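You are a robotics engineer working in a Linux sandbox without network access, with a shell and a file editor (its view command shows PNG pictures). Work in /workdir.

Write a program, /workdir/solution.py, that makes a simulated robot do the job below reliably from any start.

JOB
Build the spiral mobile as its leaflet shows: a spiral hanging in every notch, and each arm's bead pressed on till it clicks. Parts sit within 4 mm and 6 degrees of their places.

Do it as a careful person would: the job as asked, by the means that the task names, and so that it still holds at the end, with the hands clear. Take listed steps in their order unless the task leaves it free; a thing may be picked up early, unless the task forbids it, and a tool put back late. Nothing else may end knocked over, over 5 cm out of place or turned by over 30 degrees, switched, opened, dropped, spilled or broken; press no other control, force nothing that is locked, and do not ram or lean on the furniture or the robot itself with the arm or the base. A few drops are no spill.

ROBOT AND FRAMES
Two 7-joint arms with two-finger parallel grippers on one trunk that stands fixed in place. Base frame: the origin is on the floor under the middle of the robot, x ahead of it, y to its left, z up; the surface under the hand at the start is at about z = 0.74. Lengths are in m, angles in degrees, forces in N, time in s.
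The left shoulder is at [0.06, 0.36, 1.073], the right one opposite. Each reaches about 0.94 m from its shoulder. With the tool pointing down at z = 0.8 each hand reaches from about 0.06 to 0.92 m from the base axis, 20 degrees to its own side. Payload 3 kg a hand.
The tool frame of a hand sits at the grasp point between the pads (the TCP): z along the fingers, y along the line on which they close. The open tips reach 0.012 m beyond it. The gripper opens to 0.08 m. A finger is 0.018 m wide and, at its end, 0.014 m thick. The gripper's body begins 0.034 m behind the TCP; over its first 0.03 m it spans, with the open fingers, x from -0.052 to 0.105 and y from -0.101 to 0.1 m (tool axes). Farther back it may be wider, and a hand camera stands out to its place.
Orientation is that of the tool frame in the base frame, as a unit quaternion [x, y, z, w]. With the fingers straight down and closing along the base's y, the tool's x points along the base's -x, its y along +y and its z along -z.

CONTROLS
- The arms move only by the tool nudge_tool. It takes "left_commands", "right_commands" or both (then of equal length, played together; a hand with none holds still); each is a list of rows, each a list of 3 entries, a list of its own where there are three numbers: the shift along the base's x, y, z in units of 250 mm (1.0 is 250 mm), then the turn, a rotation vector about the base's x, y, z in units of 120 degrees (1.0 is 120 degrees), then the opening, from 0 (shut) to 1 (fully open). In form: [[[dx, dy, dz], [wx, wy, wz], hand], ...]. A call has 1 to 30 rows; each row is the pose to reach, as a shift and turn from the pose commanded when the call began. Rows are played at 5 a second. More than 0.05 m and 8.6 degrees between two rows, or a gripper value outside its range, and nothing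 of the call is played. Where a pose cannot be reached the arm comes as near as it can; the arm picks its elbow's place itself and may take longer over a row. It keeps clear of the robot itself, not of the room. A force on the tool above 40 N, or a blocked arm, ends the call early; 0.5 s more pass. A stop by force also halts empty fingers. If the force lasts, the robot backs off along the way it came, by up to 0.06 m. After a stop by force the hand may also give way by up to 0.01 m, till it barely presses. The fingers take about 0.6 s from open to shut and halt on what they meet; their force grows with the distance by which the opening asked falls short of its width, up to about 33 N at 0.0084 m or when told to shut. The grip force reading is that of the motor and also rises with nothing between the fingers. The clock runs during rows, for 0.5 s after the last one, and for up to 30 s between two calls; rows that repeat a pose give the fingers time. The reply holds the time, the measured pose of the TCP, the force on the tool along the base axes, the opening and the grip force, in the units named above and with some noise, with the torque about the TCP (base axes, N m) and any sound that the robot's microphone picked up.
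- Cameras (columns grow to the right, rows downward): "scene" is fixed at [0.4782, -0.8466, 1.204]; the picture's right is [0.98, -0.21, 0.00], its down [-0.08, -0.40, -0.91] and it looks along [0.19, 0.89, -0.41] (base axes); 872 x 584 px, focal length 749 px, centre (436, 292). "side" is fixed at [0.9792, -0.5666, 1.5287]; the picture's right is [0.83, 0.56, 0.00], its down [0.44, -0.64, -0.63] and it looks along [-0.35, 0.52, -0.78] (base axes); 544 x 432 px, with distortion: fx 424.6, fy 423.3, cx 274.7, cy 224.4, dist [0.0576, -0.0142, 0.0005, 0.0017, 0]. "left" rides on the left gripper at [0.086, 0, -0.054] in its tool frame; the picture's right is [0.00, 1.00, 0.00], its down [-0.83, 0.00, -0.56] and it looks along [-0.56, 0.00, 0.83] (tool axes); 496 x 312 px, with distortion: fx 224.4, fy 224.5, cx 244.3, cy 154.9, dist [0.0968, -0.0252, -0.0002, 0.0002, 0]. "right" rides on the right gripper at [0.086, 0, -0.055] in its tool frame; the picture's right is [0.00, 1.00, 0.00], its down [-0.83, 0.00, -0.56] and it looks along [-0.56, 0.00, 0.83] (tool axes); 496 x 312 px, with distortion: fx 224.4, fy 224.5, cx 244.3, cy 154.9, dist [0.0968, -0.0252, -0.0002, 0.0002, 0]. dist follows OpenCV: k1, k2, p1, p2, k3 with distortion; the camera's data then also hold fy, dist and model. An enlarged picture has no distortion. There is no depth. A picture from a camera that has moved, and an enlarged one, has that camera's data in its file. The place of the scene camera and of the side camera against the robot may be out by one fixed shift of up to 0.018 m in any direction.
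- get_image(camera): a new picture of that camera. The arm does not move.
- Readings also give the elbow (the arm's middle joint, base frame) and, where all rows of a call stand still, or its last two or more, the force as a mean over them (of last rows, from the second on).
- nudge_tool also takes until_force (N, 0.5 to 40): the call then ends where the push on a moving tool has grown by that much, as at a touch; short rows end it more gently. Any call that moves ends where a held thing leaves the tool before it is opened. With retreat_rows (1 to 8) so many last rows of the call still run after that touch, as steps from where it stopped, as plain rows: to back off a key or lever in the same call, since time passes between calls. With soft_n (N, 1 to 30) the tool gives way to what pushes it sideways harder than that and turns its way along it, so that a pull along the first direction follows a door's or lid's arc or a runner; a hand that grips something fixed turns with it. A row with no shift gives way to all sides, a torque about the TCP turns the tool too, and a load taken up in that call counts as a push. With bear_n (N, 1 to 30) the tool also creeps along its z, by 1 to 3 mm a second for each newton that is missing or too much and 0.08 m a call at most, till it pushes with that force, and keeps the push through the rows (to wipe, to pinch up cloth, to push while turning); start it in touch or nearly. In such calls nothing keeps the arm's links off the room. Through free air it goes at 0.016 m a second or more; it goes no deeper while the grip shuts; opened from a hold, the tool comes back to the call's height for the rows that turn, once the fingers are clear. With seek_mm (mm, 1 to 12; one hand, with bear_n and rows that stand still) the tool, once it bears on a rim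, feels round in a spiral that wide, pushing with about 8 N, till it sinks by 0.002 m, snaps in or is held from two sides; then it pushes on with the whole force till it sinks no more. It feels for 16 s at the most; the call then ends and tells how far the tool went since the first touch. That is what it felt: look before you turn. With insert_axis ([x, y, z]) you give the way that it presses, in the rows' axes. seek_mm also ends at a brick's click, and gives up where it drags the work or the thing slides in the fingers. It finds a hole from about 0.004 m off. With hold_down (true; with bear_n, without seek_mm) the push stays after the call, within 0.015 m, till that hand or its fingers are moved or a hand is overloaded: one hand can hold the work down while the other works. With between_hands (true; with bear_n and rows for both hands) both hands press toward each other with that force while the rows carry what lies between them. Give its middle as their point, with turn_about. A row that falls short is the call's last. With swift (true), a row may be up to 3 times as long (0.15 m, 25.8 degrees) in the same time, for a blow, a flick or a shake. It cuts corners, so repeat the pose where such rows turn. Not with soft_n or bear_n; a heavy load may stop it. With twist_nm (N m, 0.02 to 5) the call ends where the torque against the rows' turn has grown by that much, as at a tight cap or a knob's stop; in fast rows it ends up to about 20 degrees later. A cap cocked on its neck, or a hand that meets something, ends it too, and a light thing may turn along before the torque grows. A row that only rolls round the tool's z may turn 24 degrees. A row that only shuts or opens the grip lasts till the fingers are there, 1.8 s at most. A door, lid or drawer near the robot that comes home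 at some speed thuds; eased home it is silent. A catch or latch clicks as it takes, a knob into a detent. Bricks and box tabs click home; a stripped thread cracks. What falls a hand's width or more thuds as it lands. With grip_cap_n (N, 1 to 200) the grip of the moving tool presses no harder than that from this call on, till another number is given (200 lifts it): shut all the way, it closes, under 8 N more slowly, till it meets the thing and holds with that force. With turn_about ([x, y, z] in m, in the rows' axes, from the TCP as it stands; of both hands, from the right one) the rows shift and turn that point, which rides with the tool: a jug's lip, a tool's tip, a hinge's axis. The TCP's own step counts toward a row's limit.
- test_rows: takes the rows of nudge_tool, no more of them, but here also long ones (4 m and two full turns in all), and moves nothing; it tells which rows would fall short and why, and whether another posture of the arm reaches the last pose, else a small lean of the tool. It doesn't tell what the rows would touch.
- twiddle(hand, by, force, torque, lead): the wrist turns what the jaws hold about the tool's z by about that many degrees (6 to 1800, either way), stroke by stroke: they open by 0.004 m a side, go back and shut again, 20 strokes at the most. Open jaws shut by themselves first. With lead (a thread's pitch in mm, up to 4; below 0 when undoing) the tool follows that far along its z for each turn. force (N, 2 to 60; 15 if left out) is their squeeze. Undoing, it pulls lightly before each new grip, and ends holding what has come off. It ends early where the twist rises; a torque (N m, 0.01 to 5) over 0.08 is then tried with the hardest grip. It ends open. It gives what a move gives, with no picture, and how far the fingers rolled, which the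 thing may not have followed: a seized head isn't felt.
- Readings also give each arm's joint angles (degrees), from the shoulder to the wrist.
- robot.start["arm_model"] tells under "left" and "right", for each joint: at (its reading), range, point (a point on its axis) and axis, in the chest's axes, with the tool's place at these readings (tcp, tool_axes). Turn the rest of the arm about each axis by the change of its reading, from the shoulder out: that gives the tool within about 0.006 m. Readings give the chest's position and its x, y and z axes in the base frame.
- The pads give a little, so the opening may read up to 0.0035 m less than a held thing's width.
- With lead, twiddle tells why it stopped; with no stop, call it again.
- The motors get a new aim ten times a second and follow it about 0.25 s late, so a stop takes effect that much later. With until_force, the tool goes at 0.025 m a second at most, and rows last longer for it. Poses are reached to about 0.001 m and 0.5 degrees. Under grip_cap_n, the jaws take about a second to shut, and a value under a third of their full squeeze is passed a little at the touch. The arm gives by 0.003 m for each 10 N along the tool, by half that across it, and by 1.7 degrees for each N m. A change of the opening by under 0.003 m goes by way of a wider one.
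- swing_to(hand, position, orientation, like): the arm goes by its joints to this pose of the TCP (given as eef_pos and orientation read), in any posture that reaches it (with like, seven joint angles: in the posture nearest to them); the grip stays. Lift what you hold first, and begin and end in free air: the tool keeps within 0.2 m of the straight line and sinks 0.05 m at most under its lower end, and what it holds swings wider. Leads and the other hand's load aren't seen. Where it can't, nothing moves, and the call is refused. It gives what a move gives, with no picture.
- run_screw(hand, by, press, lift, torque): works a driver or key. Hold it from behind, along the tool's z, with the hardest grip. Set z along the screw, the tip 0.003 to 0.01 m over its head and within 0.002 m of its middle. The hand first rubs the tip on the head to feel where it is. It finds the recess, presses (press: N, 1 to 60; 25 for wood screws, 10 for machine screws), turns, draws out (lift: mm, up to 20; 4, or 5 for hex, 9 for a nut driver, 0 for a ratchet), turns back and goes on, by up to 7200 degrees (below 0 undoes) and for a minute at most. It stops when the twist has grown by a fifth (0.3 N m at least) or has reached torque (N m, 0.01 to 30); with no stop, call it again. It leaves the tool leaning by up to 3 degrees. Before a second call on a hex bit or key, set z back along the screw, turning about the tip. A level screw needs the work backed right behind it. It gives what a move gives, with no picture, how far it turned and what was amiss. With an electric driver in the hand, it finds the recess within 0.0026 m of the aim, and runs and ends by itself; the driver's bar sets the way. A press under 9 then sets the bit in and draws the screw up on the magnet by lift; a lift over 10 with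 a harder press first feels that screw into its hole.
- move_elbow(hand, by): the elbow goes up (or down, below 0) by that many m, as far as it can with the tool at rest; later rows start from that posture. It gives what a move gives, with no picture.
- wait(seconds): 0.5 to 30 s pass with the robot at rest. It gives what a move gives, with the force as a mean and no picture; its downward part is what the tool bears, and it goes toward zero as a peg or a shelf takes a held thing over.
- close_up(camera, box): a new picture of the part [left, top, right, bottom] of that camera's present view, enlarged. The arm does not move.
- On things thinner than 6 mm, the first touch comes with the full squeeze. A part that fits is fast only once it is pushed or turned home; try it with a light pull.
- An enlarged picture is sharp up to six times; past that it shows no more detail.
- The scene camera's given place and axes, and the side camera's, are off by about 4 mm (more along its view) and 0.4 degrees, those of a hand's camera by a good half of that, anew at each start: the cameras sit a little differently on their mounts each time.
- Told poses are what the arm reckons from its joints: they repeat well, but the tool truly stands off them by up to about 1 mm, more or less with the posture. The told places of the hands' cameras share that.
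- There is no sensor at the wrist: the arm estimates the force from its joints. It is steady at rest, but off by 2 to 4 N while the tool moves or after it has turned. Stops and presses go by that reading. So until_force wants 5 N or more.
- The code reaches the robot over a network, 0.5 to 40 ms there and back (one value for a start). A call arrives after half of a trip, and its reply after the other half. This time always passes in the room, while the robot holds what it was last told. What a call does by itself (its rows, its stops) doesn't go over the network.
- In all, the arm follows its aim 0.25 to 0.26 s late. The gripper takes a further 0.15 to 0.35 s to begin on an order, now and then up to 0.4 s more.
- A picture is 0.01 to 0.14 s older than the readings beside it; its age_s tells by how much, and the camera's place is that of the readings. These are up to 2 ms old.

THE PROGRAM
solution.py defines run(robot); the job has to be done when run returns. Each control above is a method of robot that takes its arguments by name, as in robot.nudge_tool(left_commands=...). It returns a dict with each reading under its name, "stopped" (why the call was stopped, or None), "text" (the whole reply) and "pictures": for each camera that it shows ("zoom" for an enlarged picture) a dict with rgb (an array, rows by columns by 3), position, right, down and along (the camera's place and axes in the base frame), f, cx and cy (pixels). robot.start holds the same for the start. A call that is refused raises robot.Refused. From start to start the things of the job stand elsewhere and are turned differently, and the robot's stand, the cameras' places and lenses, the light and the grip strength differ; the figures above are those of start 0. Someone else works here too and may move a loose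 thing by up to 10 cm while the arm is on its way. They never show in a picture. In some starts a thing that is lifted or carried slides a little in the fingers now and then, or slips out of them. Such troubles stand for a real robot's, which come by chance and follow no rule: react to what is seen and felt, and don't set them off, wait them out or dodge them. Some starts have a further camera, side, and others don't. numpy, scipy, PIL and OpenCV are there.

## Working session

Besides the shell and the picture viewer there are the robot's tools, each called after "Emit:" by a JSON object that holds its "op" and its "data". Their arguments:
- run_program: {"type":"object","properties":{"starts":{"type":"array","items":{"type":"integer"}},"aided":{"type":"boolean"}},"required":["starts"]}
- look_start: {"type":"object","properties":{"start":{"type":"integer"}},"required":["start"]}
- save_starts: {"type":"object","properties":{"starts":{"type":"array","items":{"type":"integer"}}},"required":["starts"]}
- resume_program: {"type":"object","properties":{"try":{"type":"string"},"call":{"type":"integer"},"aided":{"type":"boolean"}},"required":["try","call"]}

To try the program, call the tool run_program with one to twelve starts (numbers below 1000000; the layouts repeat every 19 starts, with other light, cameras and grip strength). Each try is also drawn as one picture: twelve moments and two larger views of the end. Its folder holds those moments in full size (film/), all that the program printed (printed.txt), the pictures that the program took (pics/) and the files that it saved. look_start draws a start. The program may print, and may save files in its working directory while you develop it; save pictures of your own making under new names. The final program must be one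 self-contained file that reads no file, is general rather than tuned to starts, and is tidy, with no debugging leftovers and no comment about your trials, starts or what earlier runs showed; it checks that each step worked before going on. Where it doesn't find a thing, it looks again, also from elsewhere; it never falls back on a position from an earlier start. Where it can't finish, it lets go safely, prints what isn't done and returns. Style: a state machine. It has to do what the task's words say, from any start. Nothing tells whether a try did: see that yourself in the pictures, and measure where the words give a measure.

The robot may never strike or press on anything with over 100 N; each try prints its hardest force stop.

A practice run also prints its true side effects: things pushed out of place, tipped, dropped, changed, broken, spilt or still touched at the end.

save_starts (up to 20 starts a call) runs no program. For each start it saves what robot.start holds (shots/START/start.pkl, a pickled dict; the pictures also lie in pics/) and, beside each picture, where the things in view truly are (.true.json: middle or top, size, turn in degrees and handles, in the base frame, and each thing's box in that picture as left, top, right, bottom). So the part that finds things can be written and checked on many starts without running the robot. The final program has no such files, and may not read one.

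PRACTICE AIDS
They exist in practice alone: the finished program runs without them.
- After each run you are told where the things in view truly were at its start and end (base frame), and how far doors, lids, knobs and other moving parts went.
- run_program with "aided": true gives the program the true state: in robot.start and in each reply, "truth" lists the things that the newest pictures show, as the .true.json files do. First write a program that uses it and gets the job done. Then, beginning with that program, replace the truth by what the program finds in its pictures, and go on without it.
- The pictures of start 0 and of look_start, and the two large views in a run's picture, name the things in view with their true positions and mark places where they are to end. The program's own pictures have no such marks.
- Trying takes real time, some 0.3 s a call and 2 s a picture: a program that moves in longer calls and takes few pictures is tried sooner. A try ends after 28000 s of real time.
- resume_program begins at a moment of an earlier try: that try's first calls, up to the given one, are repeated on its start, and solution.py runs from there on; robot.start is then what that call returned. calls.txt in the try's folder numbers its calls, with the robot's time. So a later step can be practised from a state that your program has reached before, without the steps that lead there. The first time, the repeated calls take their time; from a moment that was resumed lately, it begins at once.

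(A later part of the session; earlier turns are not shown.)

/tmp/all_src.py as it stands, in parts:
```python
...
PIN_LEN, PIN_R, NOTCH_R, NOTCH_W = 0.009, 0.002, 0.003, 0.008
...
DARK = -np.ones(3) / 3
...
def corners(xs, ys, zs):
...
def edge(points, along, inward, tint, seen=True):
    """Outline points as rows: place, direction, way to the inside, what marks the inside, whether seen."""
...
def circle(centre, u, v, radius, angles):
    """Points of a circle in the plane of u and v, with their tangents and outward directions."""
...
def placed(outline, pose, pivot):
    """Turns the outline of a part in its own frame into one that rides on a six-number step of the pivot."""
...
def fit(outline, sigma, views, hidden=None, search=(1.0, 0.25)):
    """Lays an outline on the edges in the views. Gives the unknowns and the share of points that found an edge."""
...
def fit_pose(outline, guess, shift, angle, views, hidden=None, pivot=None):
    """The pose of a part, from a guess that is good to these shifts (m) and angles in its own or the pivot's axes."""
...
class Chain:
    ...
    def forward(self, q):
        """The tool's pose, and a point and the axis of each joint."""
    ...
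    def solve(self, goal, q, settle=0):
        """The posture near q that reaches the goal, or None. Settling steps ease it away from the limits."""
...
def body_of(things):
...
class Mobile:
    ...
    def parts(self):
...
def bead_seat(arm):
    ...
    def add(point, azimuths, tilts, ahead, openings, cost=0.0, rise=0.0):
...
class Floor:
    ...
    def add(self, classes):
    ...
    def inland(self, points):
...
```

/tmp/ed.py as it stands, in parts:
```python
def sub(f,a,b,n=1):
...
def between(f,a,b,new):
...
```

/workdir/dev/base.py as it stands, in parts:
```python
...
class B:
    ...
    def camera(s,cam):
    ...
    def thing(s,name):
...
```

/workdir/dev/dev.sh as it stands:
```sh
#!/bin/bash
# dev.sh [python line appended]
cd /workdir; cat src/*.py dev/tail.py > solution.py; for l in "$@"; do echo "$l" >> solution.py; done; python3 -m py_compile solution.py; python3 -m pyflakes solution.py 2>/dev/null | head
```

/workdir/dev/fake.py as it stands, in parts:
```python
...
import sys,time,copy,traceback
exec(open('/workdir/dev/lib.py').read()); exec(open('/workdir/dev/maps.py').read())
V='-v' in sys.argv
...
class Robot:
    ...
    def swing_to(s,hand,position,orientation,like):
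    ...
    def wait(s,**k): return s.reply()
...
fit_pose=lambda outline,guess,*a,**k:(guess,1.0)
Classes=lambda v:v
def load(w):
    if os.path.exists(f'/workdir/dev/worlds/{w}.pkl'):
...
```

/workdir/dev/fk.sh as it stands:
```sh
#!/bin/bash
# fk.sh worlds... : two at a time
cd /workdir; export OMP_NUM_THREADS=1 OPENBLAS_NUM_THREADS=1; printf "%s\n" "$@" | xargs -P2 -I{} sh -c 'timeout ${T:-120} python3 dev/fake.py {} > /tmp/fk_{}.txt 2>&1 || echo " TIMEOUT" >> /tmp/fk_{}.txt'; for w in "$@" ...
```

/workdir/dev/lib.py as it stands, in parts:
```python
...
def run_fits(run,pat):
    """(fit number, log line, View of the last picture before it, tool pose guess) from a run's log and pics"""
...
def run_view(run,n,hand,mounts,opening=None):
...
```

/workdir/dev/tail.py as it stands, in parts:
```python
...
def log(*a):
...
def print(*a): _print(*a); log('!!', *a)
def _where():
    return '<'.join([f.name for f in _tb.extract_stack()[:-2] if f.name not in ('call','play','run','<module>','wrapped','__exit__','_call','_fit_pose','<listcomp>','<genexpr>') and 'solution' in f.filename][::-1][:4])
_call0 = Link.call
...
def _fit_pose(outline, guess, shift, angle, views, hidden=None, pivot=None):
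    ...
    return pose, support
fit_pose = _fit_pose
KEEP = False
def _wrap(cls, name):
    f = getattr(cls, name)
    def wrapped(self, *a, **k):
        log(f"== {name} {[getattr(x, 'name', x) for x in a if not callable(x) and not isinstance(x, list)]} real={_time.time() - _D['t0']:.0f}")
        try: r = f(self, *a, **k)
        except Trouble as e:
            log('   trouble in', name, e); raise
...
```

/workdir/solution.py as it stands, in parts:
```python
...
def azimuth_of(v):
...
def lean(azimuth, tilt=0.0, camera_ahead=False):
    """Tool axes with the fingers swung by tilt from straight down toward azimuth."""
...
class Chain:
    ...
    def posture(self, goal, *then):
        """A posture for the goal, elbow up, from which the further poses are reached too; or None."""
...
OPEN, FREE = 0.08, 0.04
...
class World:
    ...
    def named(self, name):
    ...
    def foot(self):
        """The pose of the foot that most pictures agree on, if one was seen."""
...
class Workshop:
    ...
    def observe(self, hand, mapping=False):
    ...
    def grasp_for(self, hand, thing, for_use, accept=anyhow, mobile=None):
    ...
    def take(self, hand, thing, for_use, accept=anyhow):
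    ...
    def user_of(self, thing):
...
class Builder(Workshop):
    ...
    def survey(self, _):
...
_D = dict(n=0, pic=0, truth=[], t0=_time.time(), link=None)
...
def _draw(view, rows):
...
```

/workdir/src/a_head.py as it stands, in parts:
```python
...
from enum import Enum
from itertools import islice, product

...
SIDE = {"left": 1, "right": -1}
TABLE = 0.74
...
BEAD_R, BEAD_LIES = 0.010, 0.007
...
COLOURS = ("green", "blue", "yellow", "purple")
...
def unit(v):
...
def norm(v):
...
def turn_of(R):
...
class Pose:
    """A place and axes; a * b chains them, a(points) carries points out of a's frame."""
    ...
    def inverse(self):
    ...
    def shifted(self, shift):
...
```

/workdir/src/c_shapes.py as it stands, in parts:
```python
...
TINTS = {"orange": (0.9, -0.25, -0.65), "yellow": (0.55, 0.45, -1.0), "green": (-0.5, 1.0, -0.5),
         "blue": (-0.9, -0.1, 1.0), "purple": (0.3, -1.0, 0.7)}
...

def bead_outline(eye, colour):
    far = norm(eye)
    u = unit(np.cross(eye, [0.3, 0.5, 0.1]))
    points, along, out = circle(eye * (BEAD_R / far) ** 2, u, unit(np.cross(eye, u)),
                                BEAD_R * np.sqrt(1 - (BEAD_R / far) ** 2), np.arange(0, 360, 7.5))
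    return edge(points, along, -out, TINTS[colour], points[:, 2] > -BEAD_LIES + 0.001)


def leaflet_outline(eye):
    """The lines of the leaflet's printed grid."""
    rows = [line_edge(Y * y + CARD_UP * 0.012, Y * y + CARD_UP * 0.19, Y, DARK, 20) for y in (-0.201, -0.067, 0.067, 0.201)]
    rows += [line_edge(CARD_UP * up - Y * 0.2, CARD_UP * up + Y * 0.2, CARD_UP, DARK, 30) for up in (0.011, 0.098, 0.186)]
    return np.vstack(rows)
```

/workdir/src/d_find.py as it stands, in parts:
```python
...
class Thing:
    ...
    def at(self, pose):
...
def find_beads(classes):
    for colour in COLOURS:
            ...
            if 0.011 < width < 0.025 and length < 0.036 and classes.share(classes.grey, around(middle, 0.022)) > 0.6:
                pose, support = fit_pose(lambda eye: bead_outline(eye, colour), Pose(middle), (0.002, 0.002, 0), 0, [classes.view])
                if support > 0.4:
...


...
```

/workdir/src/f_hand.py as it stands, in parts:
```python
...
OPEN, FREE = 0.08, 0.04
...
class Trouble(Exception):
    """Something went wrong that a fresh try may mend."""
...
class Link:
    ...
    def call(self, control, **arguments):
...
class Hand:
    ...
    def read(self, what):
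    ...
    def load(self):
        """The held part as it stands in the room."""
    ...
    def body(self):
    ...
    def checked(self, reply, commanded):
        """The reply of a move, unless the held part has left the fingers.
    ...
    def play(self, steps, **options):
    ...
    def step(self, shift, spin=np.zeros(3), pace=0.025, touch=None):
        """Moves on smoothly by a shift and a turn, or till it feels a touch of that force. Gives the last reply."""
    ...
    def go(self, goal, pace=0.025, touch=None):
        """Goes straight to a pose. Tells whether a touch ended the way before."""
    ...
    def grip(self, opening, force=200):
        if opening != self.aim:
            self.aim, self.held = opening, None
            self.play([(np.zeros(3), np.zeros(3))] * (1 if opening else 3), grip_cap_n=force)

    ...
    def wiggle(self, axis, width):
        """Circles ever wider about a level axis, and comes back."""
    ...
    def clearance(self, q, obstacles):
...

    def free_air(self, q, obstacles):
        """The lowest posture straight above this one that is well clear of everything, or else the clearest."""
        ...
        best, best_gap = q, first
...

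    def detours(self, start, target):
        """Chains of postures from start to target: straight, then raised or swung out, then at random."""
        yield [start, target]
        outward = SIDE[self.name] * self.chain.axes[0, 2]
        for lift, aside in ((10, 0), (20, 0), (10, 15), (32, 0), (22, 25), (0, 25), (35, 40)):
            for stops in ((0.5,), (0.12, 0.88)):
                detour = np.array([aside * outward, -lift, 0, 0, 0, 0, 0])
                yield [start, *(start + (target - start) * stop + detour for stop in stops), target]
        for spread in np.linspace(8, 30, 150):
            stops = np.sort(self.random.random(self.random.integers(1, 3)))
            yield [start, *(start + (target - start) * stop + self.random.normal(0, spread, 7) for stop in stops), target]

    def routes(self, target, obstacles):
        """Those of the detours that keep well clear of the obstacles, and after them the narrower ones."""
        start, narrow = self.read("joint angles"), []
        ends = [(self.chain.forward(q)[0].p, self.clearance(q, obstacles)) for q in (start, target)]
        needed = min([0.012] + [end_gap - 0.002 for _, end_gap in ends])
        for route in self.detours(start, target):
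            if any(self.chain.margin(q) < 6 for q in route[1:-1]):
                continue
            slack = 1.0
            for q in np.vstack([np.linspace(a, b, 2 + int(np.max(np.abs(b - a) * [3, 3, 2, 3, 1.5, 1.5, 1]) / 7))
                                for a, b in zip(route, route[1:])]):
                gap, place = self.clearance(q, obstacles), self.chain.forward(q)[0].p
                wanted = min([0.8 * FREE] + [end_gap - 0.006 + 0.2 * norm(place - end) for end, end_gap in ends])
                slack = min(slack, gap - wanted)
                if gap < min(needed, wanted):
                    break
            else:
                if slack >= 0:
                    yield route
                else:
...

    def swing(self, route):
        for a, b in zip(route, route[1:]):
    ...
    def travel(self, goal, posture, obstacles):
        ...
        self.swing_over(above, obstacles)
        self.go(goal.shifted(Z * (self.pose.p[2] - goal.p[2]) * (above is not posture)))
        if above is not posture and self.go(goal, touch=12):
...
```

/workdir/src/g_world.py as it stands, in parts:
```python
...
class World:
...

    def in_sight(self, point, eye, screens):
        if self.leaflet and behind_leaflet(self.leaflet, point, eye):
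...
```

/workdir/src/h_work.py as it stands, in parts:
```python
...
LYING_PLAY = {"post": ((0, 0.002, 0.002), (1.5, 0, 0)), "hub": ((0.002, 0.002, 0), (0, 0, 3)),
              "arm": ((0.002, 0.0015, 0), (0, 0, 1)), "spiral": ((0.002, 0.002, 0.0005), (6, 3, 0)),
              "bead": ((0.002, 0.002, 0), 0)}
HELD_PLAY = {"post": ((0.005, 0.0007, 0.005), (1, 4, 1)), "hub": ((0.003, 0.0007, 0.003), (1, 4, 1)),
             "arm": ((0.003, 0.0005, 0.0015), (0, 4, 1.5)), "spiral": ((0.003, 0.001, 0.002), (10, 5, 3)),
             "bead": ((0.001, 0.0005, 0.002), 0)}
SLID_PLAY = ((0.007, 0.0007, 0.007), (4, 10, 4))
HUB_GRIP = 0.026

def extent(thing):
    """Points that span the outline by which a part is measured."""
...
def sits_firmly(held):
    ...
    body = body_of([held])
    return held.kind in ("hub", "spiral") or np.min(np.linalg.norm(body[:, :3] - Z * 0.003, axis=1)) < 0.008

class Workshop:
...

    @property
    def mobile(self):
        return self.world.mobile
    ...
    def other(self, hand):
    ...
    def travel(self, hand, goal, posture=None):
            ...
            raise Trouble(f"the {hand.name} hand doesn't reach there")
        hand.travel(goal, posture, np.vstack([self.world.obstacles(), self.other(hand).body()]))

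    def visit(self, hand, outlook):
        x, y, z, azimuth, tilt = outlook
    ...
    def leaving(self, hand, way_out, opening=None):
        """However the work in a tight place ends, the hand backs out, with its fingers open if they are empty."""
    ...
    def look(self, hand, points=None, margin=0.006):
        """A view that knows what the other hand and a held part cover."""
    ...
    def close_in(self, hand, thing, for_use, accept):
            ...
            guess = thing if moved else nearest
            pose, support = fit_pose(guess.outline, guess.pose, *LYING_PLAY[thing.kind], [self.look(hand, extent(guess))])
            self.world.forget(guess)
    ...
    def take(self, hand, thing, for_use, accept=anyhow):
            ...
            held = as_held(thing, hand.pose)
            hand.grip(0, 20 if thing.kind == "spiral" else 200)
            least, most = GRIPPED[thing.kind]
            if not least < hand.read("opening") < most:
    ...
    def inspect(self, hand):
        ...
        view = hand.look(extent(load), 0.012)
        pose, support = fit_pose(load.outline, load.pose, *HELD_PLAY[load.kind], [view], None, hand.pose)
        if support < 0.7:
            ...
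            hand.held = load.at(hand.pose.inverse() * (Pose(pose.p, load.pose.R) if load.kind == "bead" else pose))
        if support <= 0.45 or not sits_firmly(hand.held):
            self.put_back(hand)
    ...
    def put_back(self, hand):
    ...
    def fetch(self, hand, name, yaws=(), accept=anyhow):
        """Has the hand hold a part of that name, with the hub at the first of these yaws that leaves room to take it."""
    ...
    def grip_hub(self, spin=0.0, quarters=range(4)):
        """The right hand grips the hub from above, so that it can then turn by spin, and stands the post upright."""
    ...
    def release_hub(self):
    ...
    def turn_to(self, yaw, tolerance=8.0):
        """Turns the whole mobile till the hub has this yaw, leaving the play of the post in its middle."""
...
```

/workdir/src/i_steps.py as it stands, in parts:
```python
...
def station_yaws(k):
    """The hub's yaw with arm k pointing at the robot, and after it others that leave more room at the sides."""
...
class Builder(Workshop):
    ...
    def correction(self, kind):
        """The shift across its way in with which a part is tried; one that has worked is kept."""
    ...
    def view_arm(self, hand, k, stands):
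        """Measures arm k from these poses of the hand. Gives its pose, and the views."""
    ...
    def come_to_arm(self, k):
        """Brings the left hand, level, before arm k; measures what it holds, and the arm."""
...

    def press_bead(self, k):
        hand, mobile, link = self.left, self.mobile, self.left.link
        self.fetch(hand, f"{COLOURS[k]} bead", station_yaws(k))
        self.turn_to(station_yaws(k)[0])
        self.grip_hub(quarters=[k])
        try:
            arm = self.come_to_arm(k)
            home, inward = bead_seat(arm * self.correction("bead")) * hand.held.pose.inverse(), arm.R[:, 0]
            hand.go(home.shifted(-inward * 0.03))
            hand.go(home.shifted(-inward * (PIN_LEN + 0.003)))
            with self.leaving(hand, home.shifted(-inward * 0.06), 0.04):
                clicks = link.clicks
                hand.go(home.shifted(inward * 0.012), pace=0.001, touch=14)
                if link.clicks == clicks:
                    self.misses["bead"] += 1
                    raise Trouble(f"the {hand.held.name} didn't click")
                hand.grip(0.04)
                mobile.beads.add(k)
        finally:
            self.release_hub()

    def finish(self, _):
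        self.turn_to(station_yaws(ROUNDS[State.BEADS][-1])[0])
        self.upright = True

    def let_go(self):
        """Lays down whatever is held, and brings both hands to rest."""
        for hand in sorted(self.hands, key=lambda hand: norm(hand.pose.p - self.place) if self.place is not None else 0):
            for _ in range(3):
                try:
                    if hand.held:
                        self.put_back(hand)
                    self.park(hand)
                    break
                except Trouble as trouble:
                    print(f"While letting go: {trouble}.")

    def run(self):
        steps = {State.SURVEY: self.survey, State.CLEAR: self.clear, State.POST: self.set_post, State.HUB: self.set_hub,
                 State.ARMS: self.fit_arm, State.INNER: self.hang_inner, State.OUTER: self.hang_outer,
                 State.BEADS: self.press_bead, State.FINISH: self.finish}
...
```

```bash
cd /workdir
awk '/== press_bead/{c++} c>=1 && c<=3' runs/025_start3/log.txt | grep "go<press_bead\|leaving<press\|view_arm<\|grip<press\|^!!" | grep -v "go<view_arm" | sed 's/<wrapped//g; s/q=\[[^]]*\]//; s/step<go<//; s/view_arm<come_to_arm<press_bead/va/' | cut -c1-230 | head -24; echo; grep -n "seek<\|40 N\|above 40\|force" runs/025_start9/log.txt | grep -v "until" | sed 's/<wrapped//g; s/q=\[[^]]*\]//' | cut -c1-330 | head
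```

```text
   fit 113 va sup=0.72 p=[ 0.5397 -0.0536  0.9296] yaw=2.0 d=[ 1.7 -4.1  0.8] r=[-0.   0.1  1. ] | true arm err=[ 0.1 -1.5  0.1] yaw=-89.0 tilt=92
[701] t=976 nudge l press_bead p=[0.5042, -0.054, 0.932] F=[-0.6, 2.6, 3.4] o=0.0189   
[702] t=977 nudge l press_bead p=[0.5221, -0.0535, 0.9329] F=[-0.6, 3.2, 3.3] o=0.0189   
[703] t=982 nudge l press_bead p=[0.537, -0.0542, 0.9329] F=[0.1, -0.6, 0.2] o=0.018  stopped in row 20 (left hand): the force on the tool changed by as much as was asked; the  
[704] t=983 nudge l leaving<press_bead p=[0.474, -0.0543, 0.9307] F=[0.1, 0.2, -1.0] o=0.018   
[705] t=984 nudge l leaving<press_bead p=[0.4739, -0.0542, 0.9305] F=[0.1, -0.1, -1.3] o=0.018   
!! Trouble with the beads: the yellow bead didn't click.
   fit 117 va sup=0.74 p=[ 0.5385 -0.0508  0.9289] yaw=0.9 d=[ 0.6 -4.   0.2] r=[ 0.  -0.1  1.1] | true arm err=[-0.1 -1.8  0.7] yaw=-90.0 tilt=92
[726] t=1006 nudge l press_bead p=[0.5049, -0.0506, 0.9328] F=[0.0, 0.9, -0.9] o=0.018   
[727] t=1007 nudge l press_bead p=[0.5224, -0.0496, 0.9331] F=[0.1, 0.4, 0.2] o=0.018   
[728] t=1012 nudge l press_bead p=[0.5395, -0.0519, 0.9332] F=[-3.2, 0.5, 1.6] o=0.018  stopped in row 24 (left hand): the force on the tool changed by as much as was asked; the  
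[729] t=1014 nudge l leaving<press_bead p=[0.4754, -0.051, 0.9308] F=[0.8, 0.4, -0.9] o=0.018   ['heard: thud, thud']
!! Trouble with the beads: the yellow bead didn't click.
   fit 121 va sup=0.24 p=[ 0.5302 -0.041   0.9317] yaw=-0.0 d=[-7.7  3.6  3.3] r=[-0.   1.4  1.1] | true hub err=[-137.8    6.     5.7] yaw=179.0 tilt=2
!! Trouble with the beads: an arm isn't where it should be.

84:[71] t=109 nudge r step<lower_home<set_post p=[0.6747, -0.0068, 0.856] F=[-1.9, -1.2, -1.9] o=0.0174  stopped in row 9 (right hand): the force on the tool changed by as much as was asked; the  
85:[72] t=127 nudge r seek<lower_home<set_post p=[0.6746, -0.0106, 0.8332] F=[1.7, 3.6, 5.2] o=0.0174   ['the right tool went since the first touch: [-0.0004, -0.0034, -0.0009]']
117:[105] t=172 nudge r step<lower_home<set_hub p=[0.6479, -0.0681, 0.9524] F=[0.7, 0.2, -0.9] o=0.0559  stopped in row 7 (right hand): the force on the tool changed by as much as was asked; the  
118:[106] t=176 nudge r seek<lower_home<set_hub p=[0.6483, -0.0679, 0.935] F=[-0.3, 0.3, 3.2] o=0.0559  stopped in row 5 (right hand): it sank and bears again, or is held from two sides; the com ['the right tool went since the first touch: [0.0004, 0.0001, -0.015]']
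875:[817] t=1221 nudge l grip<take<fetch<press_bead p=[0.5626, -0.24, 0.7539] F=[-0.5, 1.3, 1.0] o=0.0178  stopped in row 1 (left hand): the force on the tool passed its limit at 40 N (the readings 
905:[844] t=1273 nudge l step<go<lay_down<put_back p=[0.5623, -0.2396, 0.7607] F=[-1.1, -0.5, -0.5] o=0.0176  stopped in row 5 (left hand): the force on the tool changed by as much as was asked; the c 
951:[885] t=1342 nudge l step<go<press_bead p=[0.5087, -0.0702, 0.9335] F=[1.7, 1.7, -1.0] o=0.0178  stopped in row 19 (left hand): the force on the tool changed by as much as was asked; the  
1026:[950] t=1445 nudge l step<go<press_bead p=[0.5071, -0.0677, 0.933] F=[0.8, -0.1, -0.3] o=0.0178  stopped in row 16 (left hand): the force on the tool changed by as much as was asked; the  
1087:[1005] t=1540 nudge l step<go<press_bead p=[0.5088, -0.0649, 0.9317] F=[-0.1, 0.0, -1.5] o=0.0178  stopped in row 17 (left hand): the force on the tool changed by as much as was asked; the  ['heard: snap']
1181:[1091] t=1679 nudge l grip<take<fetch<press_bead p=[0.4821, -0.3006, 0.7561] F=[0.7, 0.4, 0.3] o=0.0181  stopped in row 1 (left hand): the force on the tool passed its limit at 40 N (the readings 
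```

```bash
cd /workdir; ls runs/025_start9/side* runs/025_start7/side* | tail -30 | tr '\n' ' '; python3 - <<'EOF'
import cv2,numpy as np,glob
F=sorted(glob.glob('runs/025_start9/side*.jpg'))[-4:]+sorted(glob.glob('runs/025_start7/side*.jpg'))[-4:-2]
ims=[cv2.resize(cv2.imread(f),(500,335),interpolation=cv2.INTER_AREA) for f in F]
cv2.imwrite('/tmp/m.png',np.vstack([np.hstack(ims[i:i+3]) for i in range(0,6,3)]))
EOF
awk '/== press_bead/{c++} c>=1' runs/025_start9/log.txt | grep "go<press_bead\|leaving<press\|view_arm<\|grip<press\|^!!.*click" | grep -v "go<view_arm" | sed 's/<wrapped//g; s/q=\[[^]]*\]//; s/step<go<//; s/view_arm<come_to_arm<press_bead/va/; s/stopped in row.*the  /STOP/; s/ nudge l//' | cut -c1-170 | sed -n 7,30p
```

```text
runs/025_start7/side059.jpg runs/025_start7/side066.jpg runs/025_start7/side073.jpg runs/025_start7/side080.jpg runs/025_start7/side085.jpg runs/025_start7/side092.jpg runs/025_start7/side100.jpg runs/025_start7/side107.jpg runs/025_start7/side113.jpg runs/025_start7/side136.jpg runs/025_start7/side147.jpg runs/025_start7/side174.jpg runs/025_start9/side057.jpg runs/025_start9/side064.jpg runs/025_start9/side071.jpg runs/025_start9/side078.jpg runs/025_start9/side083.jpg runs/025_start9/side090.jpg runs/025_start9/side098.jpg runs/025_start9/side105.jpg runs/025_start9/side110.jpg runs/025_start9/side142.jpg runs/025_start9/side170.jpg runs/025_start9/side177.jpg [700] t=1012 grip<press_bead p=[0.5291, -0.0683, 0.9296] F=[0.5, -0.9, 0.1] o=0.0399   
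[701] t=1014 leaving<press_bead p=[0.4483, -0.0715, 0.9238] F=[2.4, 0.0, -0.6] o=0.0399   
   fit 129 va sup=0.69 p=[ 0.5161 -0.0692  0.9291] yaw=0.1 d=[-0.8 -0.2  0.4] r=[ 0.   0.6 -0.1] | true arm err=[-0.4 -0.1 -0.9] yaw=-90.0 tilt=92
[883] t=1336 press_bead p=[0.4797, -0.0693, 0.933] F=[-1.7, 1.8, -6.3] o=0.0178   
[884] t=1337 press_bead p=[0.4978, -0.0688, 0.9327] F=[-1.8, 1.4, -5.2] o=0.0178   
[885] t=1342 press_bead p=[0.5087, -0.0702, 0.9335] F=[1.7, 1.7, -1.0] o=0.0178  STOP
[886] t=1343 leaving<press_bead p=[0.4499, -0.0689, 0.9317] F=[3.5, 1.0, -0.7] o=0.0178   
!! Trouble with the beads: the blue bead didn't click.
   fit 137 va sup=0.70 p=[ 0.517  -0.0662  0.9291] yaw=-1.3 d=[0.1 0.3 0.4] r=[ 0.   0.7 -0.4] | true arm err=[-0.5 -0.5 -0.9] yaw=-92.0 tilt=92
[948] t=1441 press_bead p=[0.4806, -0.0661, 0.9327] F=[1.2, 2.5, -5.3] o=0.0178   
[949] t=1442 press_bead p=[0.499, -0.0661, 0.9332] F=[1.4, 1.1, -6.5] o=0.0178   
[950] t=1445 press_bead p=[0.5071, -0.0677, 0.933] F=[0.8, -0.1, -0.3] o=0.0178  STOP
[951] t=1447 leaving<press_bead p=[0.4509, -0.0636, 0.9326] F=[2.1, 0.0, 2.6] o=0.0178   
!! Trouble with the beads: the blue bead didn't click.
   fit 142 va sup=0.63 p=[ 0.5163 -0.0643  0.9291] yaw=-1.8 d=[-0.7  1.4  0.4] r=[-0.   0.6 -0.6] | true arm err=[-1.2 -0.2 -0.9] yaw=-92.0 tilt=92
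[1003] t=1535 press_bead p=[0.4805, -0.0632, 0.9317] F=[-0.4, 1.2, -8.3] o=0.0178   
[1004] t=1536 press_bead p=[0.4983, -0.0648, 0.9317] F=[-1.8, 1.5, -7.0] o=0.0178   
[1005] t=1540 press_bead p=[0.5088, -0.0649, 0.9317] F=[-0.1, 0.0, -1.5] o=0.0178  STOP['heard: snap']
[1006] t=1541 grip<press_bead p=[0.5091, -0.064, 0.9333] F=[1.3, -0.4, 0.7] o=0.0399   
[1007] t=1542 leaving<press_bead p=[0.4499, -0.0621, 0.9311] F=[3.3, 1.2, 1.4] o=0.0399   
   fit 170 va sup=0.69 p=[ 0.5162 -0.0668  0.9288] yaw=-0.7 d=[-0.7  2.5  0.1] r=[-0.   0.5 -1.1] | true arm err=[-0.3  0.5 -1.1] yaw=-91.0 tilt=92
[1274] t=1966 press_bead p=[0.4797, -0.0662, 0.9259] F=[-0.8, -3.1, 0.6] o=0.0178   
[1275] t=1967 press_bead p=[0.498, -0.0661, 0.9263] F=[0.3, -1.4, 0.8] o=0.0178   
[1276] t=1972 press_bead p=[0.5143, -0.0677, 0.9274] F=[-1.9, -1.2, 0.2] o=0.0178  STOP['heard: snap']
```

View /tmp/m.png

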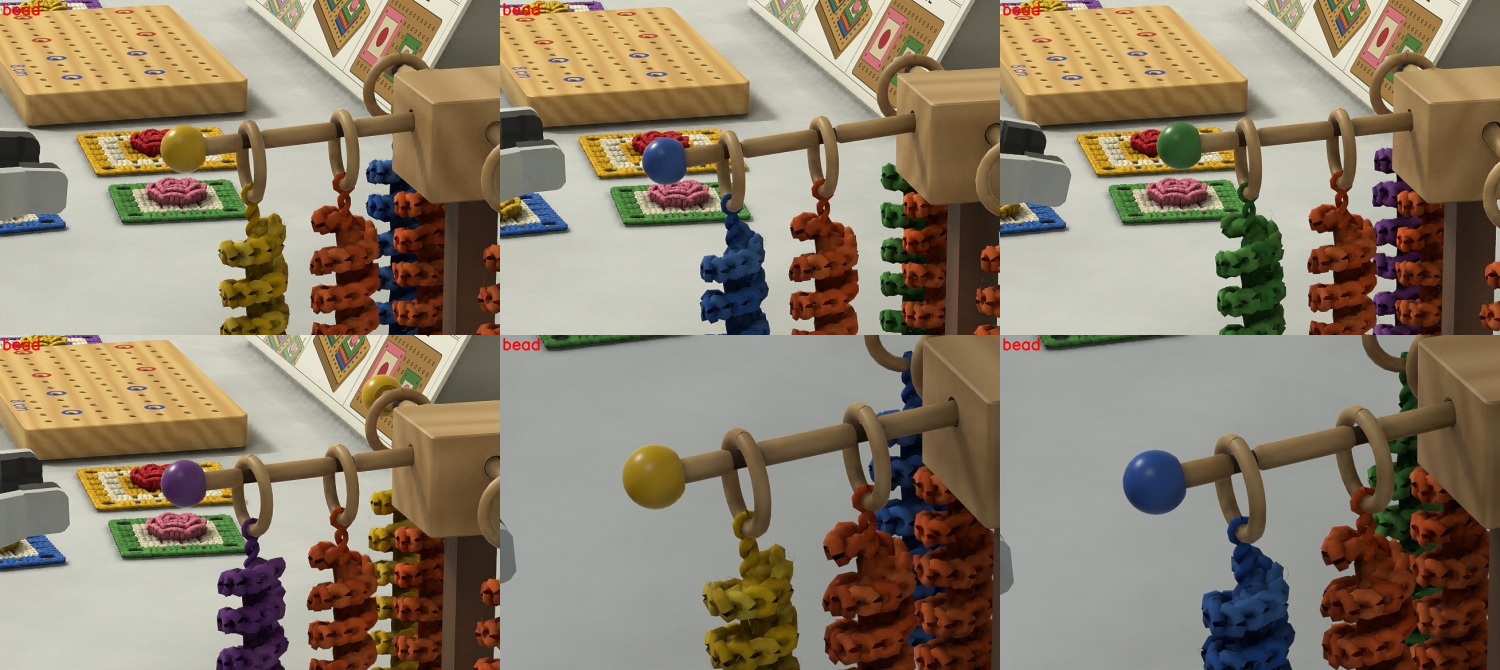

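```bash
cd /workdir; cat > /tmp/e4.py <<'EOF'
exec(open('/workdir/dev/ed.py').read())
f='f_hand.py'
between(f,'    def detours(self','    def routes(self','''    def detours(self, start, target):
        """Chains of postures from start to target: straight, then raised or swung out, then at random."""
        yield [start, target]
        outward = SIDE[self.name] * self.chain.axes[0, 2]
        for lift, aside in ((10, 0), (20, 0), (10, 15), (32, 0), (22, 25), (0, 25), (35, 40)):
            for stops in ((0.5,), (0.12, 0.88)):
                detour = np.array([aside * outward, -lift, 0, 0, 0, 0, 0])
                yield [start, *(start + (target - start) * stop + detour for stop in stops), target]
        for spread in np.linspace(8, 30, 150):
            stops = np.sort(self.random.random(self.random.integers(1, 3)))
            yield [start, *(start + (target - start) * stop + self.random.normal(0, spread, 7) for stop in stops), target]

    def carrying_ways(self, start, target, hazard):
        """Chains of postures that keep a load low and over bare table, the best first."""
        a, b = (self.chain.forward(q)[0].p for q in (start, target))
        time = np.linspace(0, 1, 13)[:, None]
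        bows = corners(np.linspace(-0.12, 0.12, 7), np.linspace(-0.12, 0.12, 5), (0, 0.05, 0.1))
        paths = [a + (b - a) * time + 4 * time * (1 - time) * bow for bow in bows]
        paths.sort(key=lambda path: hazard(path[1:]) @ np.linalg.norm(np.diff(path, axis=0), axis=1))
        for path, early in product(paths[:60], (1.0, 2.0, 0.5)):
            route = [start]
            for place, share in zip(path[1:-1], time[1:-1, 0] ** early):
                q = start + (target - start) * share
                q = self.chain.solve(Pose(place, self.chain.forward(q)[0].R), q)
                if q is None or np.max(np.abs(q - route[-1])) > 45:
                    break
                route.append(q)
            else:
                yield route + [target]

''')
sub(f,'''    def routes(self, target, obstacles):
        """Those of the detours that keep well clear of the obstacles, and after them the narrower ones."""
''','''    def routes(self, target, obstacles, hazard):
        """Those ways to a posture that keep well clear of the obstacles, and after them the narrower ones."""
''')
sub(f,'''        for route in self.detours(start, target):
''','''        for route in chained(self.carrying_ways(start, target, hazard) if self.held else (), self.detours(start, target)):
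''')
between(f,'    def swing(self, route):','        self.go(goal.shifted(Z * (self.pose.p[2]','''    def swing_to(self, q):
        tool = self.chain.forward(q)[0]
        reply = self.link.call("swing_to", hand=self.name, position=tool.p.tolist(), like=q.tolist(),
                               orientation=Rotation.from_matrix(tool.R).as_quat().tolist())
        if self.checked(reply, tool.p)["stopped"]:
            raise Trouble(f"the {self.name} hand was stopped on its way")

    def swing(self, route):
        for a, b in zip(route, route[1:]):
            for q in np.linspace(a, b, 2 + int(np.max(np.abs(b - a) / [50, 40, 60, 50, 70, 60, 130])))[1:]:
                self.swing_to(q)

    def glide(self, route):
        """Follows a route slowly, by rows, and sets the elbow right where the robot has chosen another."""
        fine = np.vstack([np.linspace(a, b, 2 + int(np.max(np.abs(b - a))))[1:] for a, b in zip(route, route[1:])])
        stops, last = [], self.pose
        for q, tool in zip(fine, (self.chain.forward(q)[0] for q in fine)):
            if norm(tool.p - last.p) > 0.016 or norm(turn_of(tool.R @ last.R.T)) > 4.5:
                stops.append(q)
                last = tool
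        for piece in np.array_split(stops + [fine[-1]], 1 + len(stops) // 12):
            tools = [self.chain.forward(q)[0] for q in piece]
            if self.play([(tool.p - self.commanded, turn_of(tool.R @ self.pose.R.T)) for tool in tools])["stopped"]:
                raise Trouble(f"the {self.name} hand was stopped on its way")
            if np.max(np.abs(self.read("joint angles") - piece[-1])) > 8:
                self.swing_to(piece[-1])

    def cross_to(self, target, obstacles, hazard):
        """Takes the first clear route that the robot accepts."""
        for refused in range(8):
            routes = list(islice(self.routes(target, obstacles, hazard), refused + 1))
            if routes:
                with suppress(Refusal):
                    return self.glide(routes[-1]) if self.held else self.swing(routes[-1])
            if len(routes) <= refused:
                break
        raise Trouble(f"the {self.name} hand finds no clear way")

    def travel(self, goal, posture, obstacles, hazard):
        """Goes up into free air, over to the goal in the given posture, and down to it."""
        here, above = self.read("joint angles"), self.free_air(posture, obstacles)
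        level = self.chain.forward(above)[0].p[2] if self.held else 0
        rise = self.chain.forward(self.free_air(here, obstacles, level))[0].p[2] - self.chain.forward(here)[0].p[2]
        if rise > 0.01:
            self.step(Z * rise, pace=0.015)
        self.cross_to(above, obstacles, hazard)
''')
between(f,'    def free_air(self','    def detours(','''    def free_air(self, q, obstacles, level=0.0):
        """The lowest posture straight above this one, and the level, that is well clear of all; or else the clearest."""
        start, first = self.chain.forward(q)[0], self.clearance(q, obstacles)
        best, best_gap = q, first
        for height in np.arange(0.02, 0.27, 0.02):
            low = start.p[2] + height < level + 0.01
            q = self.chain.solve(start.shifted(Z * height), q) if best_gap < FREE or low else None
            gap = -1 if q is None else self.clearance(q, obstacles)
            if gap < min(0.001, first - 0.003):
                break
            if gap > best_gap + 0.002 or (low and gap > FREE):
                best, best_gap = q, gap
        return best

''')
sub('a_head.py','import islice, product','import chain as chained, islice, product')
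sub('h_work.py','self.other(hand).body()]))\n\n    def visit','self.other(hand).body()]), self.world.hazard)\n\n    def visit')
sub('g_world.py','''    def in_sight(self''','''    def hazard(self, points):
        """How bad it would be to drop something at these points."""
        plan = body_of(self.things + self.mobile.parts()) * [1, 1, 0, 1]
        room = np.minimum(self.floor.room(points), np.min(distance.cdist(points * [1, 1, 0], plan[:, :3]) - plan[:, 3], 1))
        near_edge = np.clip(1 - self.floor.inland(points) / 0.08, 0, 1)
        return 1 + 6 * (points[:, 2] - TABLE) + 3 * np.clip(1 - room / 0.05, 0, 1) + 15 * near_edge ** 2

    def in_sight(self''')
# bead
between('c_shapes.py','def bead_outline','def leaflet_outline','''def bead_outline(eye, colour, radius=BEAD_R):
    far = norm(eye)
    u = unit(np.cross(eye, [0.3, 0.5, 0.1]))
    points, along, out = circle(eye * (radius / far) ** 2, u, unit(np.cross(eye, u)),
                                radius * np.sqrt(1 - (radius / far) ** 2), np.arange(0, 360, 5))
    tint = np.r_[np.array(TINTS[colour]) + DARK, 1.5 * DARK]
    return edge(points, along, -out, tint, points[:, 2] > -BEAD_LIES + 0.001)


def fit_bead(bead, shift, views, pivot=None):
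    """The like of fit_pose for a bead, whose shaded rim makes it seem larger or smaller from camera to camera."""
    pivot = pivot or bead.pose

    def outline(x, view):
        return placed(lambda eye: bead_outline(eye, bead.colour, BEAD_R + x[6]), bead.pose, pivot)(x[:6], view)
    x, support = fit(outline, [*shift, 0, 0, 0, 0.0003], views)
    return bead.pose.shifted(pivot.R @ x[:3]), support


''')
sub('d_find.py','''    @property
    def name(self):''','''    def fitted(self, shift, angle, views, pivot=None):
        """Its pose in these views, and the share of its outline that was found."""
        if self.kind == "bead":
            return fit_bead(self, shift, views, pivot)
        return fit_pose(self.outline, self.pose, shift, angle, views, None, pivot)

    @property
    def name(self):''')
sub('d_find.py','''fit_pose(lambda eye: bead_outline(eye, colour), Pose(middle), (0.002, 0.002, 0), 0, [classes.view])''','''fit_bead(Thing("bead", Pose(middle), colour), (0.002, 0.002, 0), [classes.view])''')
f='h_work.py'
sub(f,'fit_pose(guess.outline, guess.pose, *LYING_PLAY[thing.kind], [self.look(hand, extent(guess))])','guess.fitted(*LYING_PLAY[thing.kind], [self.look(hand, extent(guess))])')
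between(f,'        pose, support = fit_pose(load.outline, load.pose, *HELD_PLAY','        if support <= 0.45 or','''        pose, support = load.fitted(*HELD_PLAY[load.kind], [view], hand.pose)
        if support < 0.7:
            slid, slid_support = load.fitted(*SLID_PLAY[load.kind == "bead"], [view], hand.pose)
            if slid_support > support + 0.1:
                pose, support = slid, slid_support
        if support > 0.45:
            hand.held = load.at(hand.pose.inverse() * pose)
''')
sub(f,'"bead": ((0.001, 0.0005, 0.002), 0)}','"bead": ((0.0004, 0.0005, 0.002), 0)}')
sub(f,'SLID_PLAY = ((0.007, 0.0007, 0.007), (4, 10, 4))','SLID_PLAY = ((0.007, 0.0007, 0.007), (4, 10, 4)), ((0.0007, 0.0007, 0.006), 0)')
EOF
python3 /tmp/e4.py; cat > /tmp/b2.py <<'EOF'
exec(open('/workdir/dev/lib.py').read())
ims=[]
for run in ('025_start3','025_start7','025_start9'):
    F,M=run_fits(run,'inspect<come_to_arm<press_bead'); T=open(f'runs/{run}/log.txt').read()
    out=[]
    for k,l,o,n in F:
        v=run_view(run,n+1,'left',M,o['l']); kk=int(re.findall(r'== press_bead \[(\d)\]',T[:T.index(l)])[-1])
        b=Thing('bead',v.tool*Pose([0,0,.0065],np.diag([1,-1,-1])),COLOURS[kk])
        p,s=b.fitted(*HELD_PLAY['bead'],[v],v.tool)
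        if s<.7:
            p2,s2=b.fitted(*SLID_PLAY[1],[v],v.tool)
            if s2>s+.1: p,s=p2,s2
        out.append(f'{k}{COLOURS[kk][0]} {(v.tool.inverse()(p.p)*1000).round(1)} {s:.2f}')
    print(run,' | '.join(out))
EOF
python3 /tmp/b2.py
```

```text
025_start3 111y [-0.   0.3  5.9] 0.83 | 115y [-0.1  0.3  4.4] 0.90 | 119y [-0.1  0.3  4.5] 0.90 | 124y [-0.   0.3  6.3] 0.88 | 128y [-0.1  0.3  5.4] 0.94 | 132y [-0.1  0.3  5.4] 0.87 | 137y [-0.1  0.3  5.6] 0.94 | 141y [-0.   0.3  5.6] 0.94 | 145y [-0.1  0.3  5.5] 0.97
025_start7 111y [-0.1  0.1  5.6] 1.00 | 118b [-0.1  0.1  5.5] 1.00 | 122b [-0.1  0.1  5.9] 0.94 | 126b [-0.1  0.1  5.5] 0.97 | 130b [-0.1  0.1  4.8] 0.94 | 134b [-0.1  0.1  5.4] 0.97 | 141g [0.  0.1 9.1] 0.88 | 145g [0.  0.1 8.2] 0.91 | 152p [-0.1  0.1  6. ] 0.95 | 156p [-0.1  0.1  5.5] 0.94 | 160p [-0.1  0.1  6. ] 0.94 | 164p [-0.1  0.1  6.8] 0.91 | 168p [-0.1  0.1  4.7] 0.86 | 172p [-0.   0.2  6.7] 0.94
025_start9 108y [ 0.  -0.3  7. ] 0.87 | 115b [-0.1 -0.4  3.9] 0.90 | 119b [-0.1 -0.4  3.9] 0.93 | 123b [ 0.  -0.4 10.3] 0.89 | 127b [-0.1 -0.4  3.9] 0.94 | 131b [-0.1 -0.4  3.6] 0.93 | 135b [-0.1 -0.4  4. ] 0.97 | 140b [-0.1 -0.4  4. ] 0.97 | 148g [ 0.1 -0.3  7.9] 0.89 | 152g [ 0.3 -0.5 15.5] 0.83 | 156g [ 0.1 -0.3  7.7] 0.90 | 160g [ 0.  -0.3  7.5] 0.97 | 164g [ 0.2 -0.4 13.9] 0.94 | 168g [ 0.1 -0.3  7.8] 0.90 | 175p [-0.  -0.4  5. ] 0.97
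```

```bash
cd /workdir; cat > /tmp/e5.py <<'EOF'
exec(open('/workdir/dev/ed.py').read())
f='f_hand.py'
sub(f,'''        if opening != self.aim:
            self.aim, self.held = opening, None
''','''        if opening != self.aim or not opening:
            self.aim, self.held = opening, None
''')
f='h_work.py'
sub(f,'''            hand.grip(0, 20 if thing.kind == "spiral" else 200)
''','''            for force in SQUEEZE.get(thing.kind, (200,)):
                hand.grip(0, force)
''')
sub(f,'HUB_GRIP = 0.026','SQUEEZE = {"spiral": (20,), "bead": (6, 200)}\nHUB_GRIP = 0.026')
sub(f,'axis=1)) < 0.008','axis=1)) < 0.0075')
f='i_steps.py'
between(f,'    def press_bead(self, k):','    def finish','''    def press_bead(self, k):
        hand, mobile = self.left, self.mobile
        self.fetch(hand, f"{COLOURS[k]} bead", station_yaws(k))
        self.turn_to(station_yaws(k)[0])
        self.grip_hub(quarters=[k])
        try:
            arm = self.come_to_arm(k)
            home = bead_seat(arm.shifted(Z * 0.0005) * self.correction("bead")) * hand.held.pose.inverse()
            inward = arm.R[:, 0]
            hand.go(home.shifted(-inward * 0.03))
            hand.go(home.shifted(-inward * (PIN_LEN + 0.003)))
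            with self.leaving(hand, home.shifted(-inward * 0.06), 0.04):
                if self.click_on(k, arm, home):
                    hand.grip(0.04)
                    mobile.beads.add(k)
        finally:
            self.release_hub()
        if hand.held:
            self.misses["bead"] += 1
            self.put_back(hand)
            raise Trouble(f"the {COLOURS[k]} bead didn't click")

    def click_on(self, k, arm, home):
        """Presses the held bead on its pin. Tells whether it clicked; if not, it is left free of the pin."""
        hand, inward = self.left, arm.R[:, 0]
        clicks, bead = hand.link.clicks, hand.held

        def press(force):
            hand.go(home.shifted(inward * 0.012), pace=0.001, touch=force)
            return hand.link.clicks > clicks

        for _ in range(3):
            if press(14) or hand.wiggle(inward, 0.0008) or press(22):
                return press(12)
            hand.go(home.shifted(-inward * (PIN_LEN + 0.001)), pace=0.001)
            if (arm.p - self.view_arm(hand, k, [hand.pose])[0].p) @ inward < 0.004:
                return False
            # The pin has jammed in the bead and drawn the arm out: a new grip lets the bead come straight.
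            press(12)
            hand.grip(0.026)
            hand.grip(0)
            hand.held = bead
        return press(30)

''')
sub('dev/fake.py','Classes=lambda v:v','Classes=lambda v:v\nfit_bead=lambda b,*a,**k:(b.pose,1.0)')
sub('dev/tail.py','fit_pose = _fit_pose\n','''fit_pose = _fit_pose
_fb0 = fit_bead
def fit_bead(bead, shift, views, pivot=None):
    global _fit0
    r = _fb0(bead, shift, views, pivot); keep = _fit0; _fit0 = lambda *a: r
    try: return _fit_pose(bead.outline, bead.pose, shift, 0, views, None, pivot)
    finally: _fit0 = keep
''')
sub('dev/tail.py',"'_fit_pose',","'_fit_pose','fit_bead','fitted',")
EOF
python3 /tmp/e5.py; T=300 dev/fk.sh 0 3 7 11
```

```text
== 0 OK   P=[ 0.74 -0.1 ] t=1133 carry=465 cpu=53 turns=12 relays=yeb,yes,pub
== 3 OK   P=[ 0.67 -0.05] t=1126 carry=489 cpu=39 turns=13 relays=pub,grb
== 7 OK   P=[ 0.61 -0.01] t=1165 carry=525 cpu=110 turns=12 relays=grb,yeb
== 11 OK   P=[ 0.67 -0.01] t=1133 carry=492 cpu=46 turns=13 relays=grb,yeb
```

```bash
cd /workdir
cat > dev/exp_drop.py <<'EOF'

def _pack(v): return dict(rgb=v.rgb.astype('f2'), p=v.pose.p, R=v.pose.R, f=v.f, c=v.centre, covered=v.covered, screens=v.screens, tool=(v.tool.p, v.tool.R))
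def _run0(robot):
    b = Builder(robot); b.survey(None); w = b.world; rng = np.random.default_rng(int(b.mobile.foot.p[0] * 1e4))
    order = [t for t in w.things if t.kind in ('hub', 'post')] + [t for t in w.things if t.kind == 'arm'][:3] + [t for t in w.things if t.kind == 'bead'][:4] + [t for t in w.things if t.kind == 'spiral'][::2] + [t for t in w.things if t.kind == 'hub']
    for i, t in enumerate(order):
        try:
            t = min(w.named(t.name), key=lambda o: norm(o.middle - t.middle), default=None)
            if t is None: continue
            hand = b.user_of(t) if t.kind != 'bead' else min(b.hands, key=lambda h: norm(t.middle - h.chain.shoulder))
            b.take(hand, t, t.kind in ('arm', 'spiral', 'post') and b.grasp_for(hand, t, True) is not None)
            h = [0.0, 0.0, 0.12][(i + int(rng.integers(3))) % 3] if t.kind != 'hub' else 0.15 * (i > 3)
            shift = Z * h + (h > 0) * unit(b.place * [1, 1, 0] - t.middle * [1, 1, 0]) * rng.uniform(0, 0.06)
            if h: hand.step(Z * h); hand.step(shift * [1, 1, 0], rng.normal(0, 8, 3))
            at = hand.load.middle; hand.aim = hand.read('opening') + 0.014; hand.held = None
            hand.play([(Z * 0.006 * k, rng.normal(0, 1, 3)) for k in range(1, 5)]); robot.wait(seconds=2)
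            hand.step(Z * (0.1 - h * 0.5)); hand.grip(OPEN)
            views = []
            for side in (0.06, -0.06):
                R = lean(azimuth_of(at - hand.chain.shoulder), -8); goal = Pose(np.r_[at[:2], TABLE] - R @ hand.camera(Z * 0.3) + R[:, 1] * side, R)
                if hand.chain.posture(goal) is None: R = lean(azimuth_of(at - hand.chain.shoulder), 25, True); goal = Pose(np.r_[at[:2], TABLE] - R @ hand.camera(Z * 0.3) + R[:, 1] * side, R)
                b.travel(hand, goal); views.append(b.look(hand, np.r_[at[:2], TABLE], 0.09))
            seen = b.observe(hand)
            _pk.dump(dict(views=[_pack(v) for v in views], truth=_D['truth'], name=t.name, at=at, h=h), open(f'drop{i:02d}.pkl', 'wb'))
            im = _draw(views[0], []); cv2.putText(im, f'{i} {t.name} h={h + .05:.2f}', (3, 15), 0, 0.6, (0, 0, 255), 2); cv2.imwrite(f'drop{i:02d}.jpg', im)
            log('DROP', i, t.name, h, at, [(s.middle, round(s.merit, 2)) for s in seen if s.name == t.name and norm((s.middle - at)[:2]) < .1])
        except Trouble as e:
            log('skip', i, t.name, e)
            if hand.held: hand.grip(OPEN)
EOF
dev/dev.sh; cat dev/exp_drop.py >> solution.py; python3 -m py_compile solution.py
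```

```text
(no output)
```

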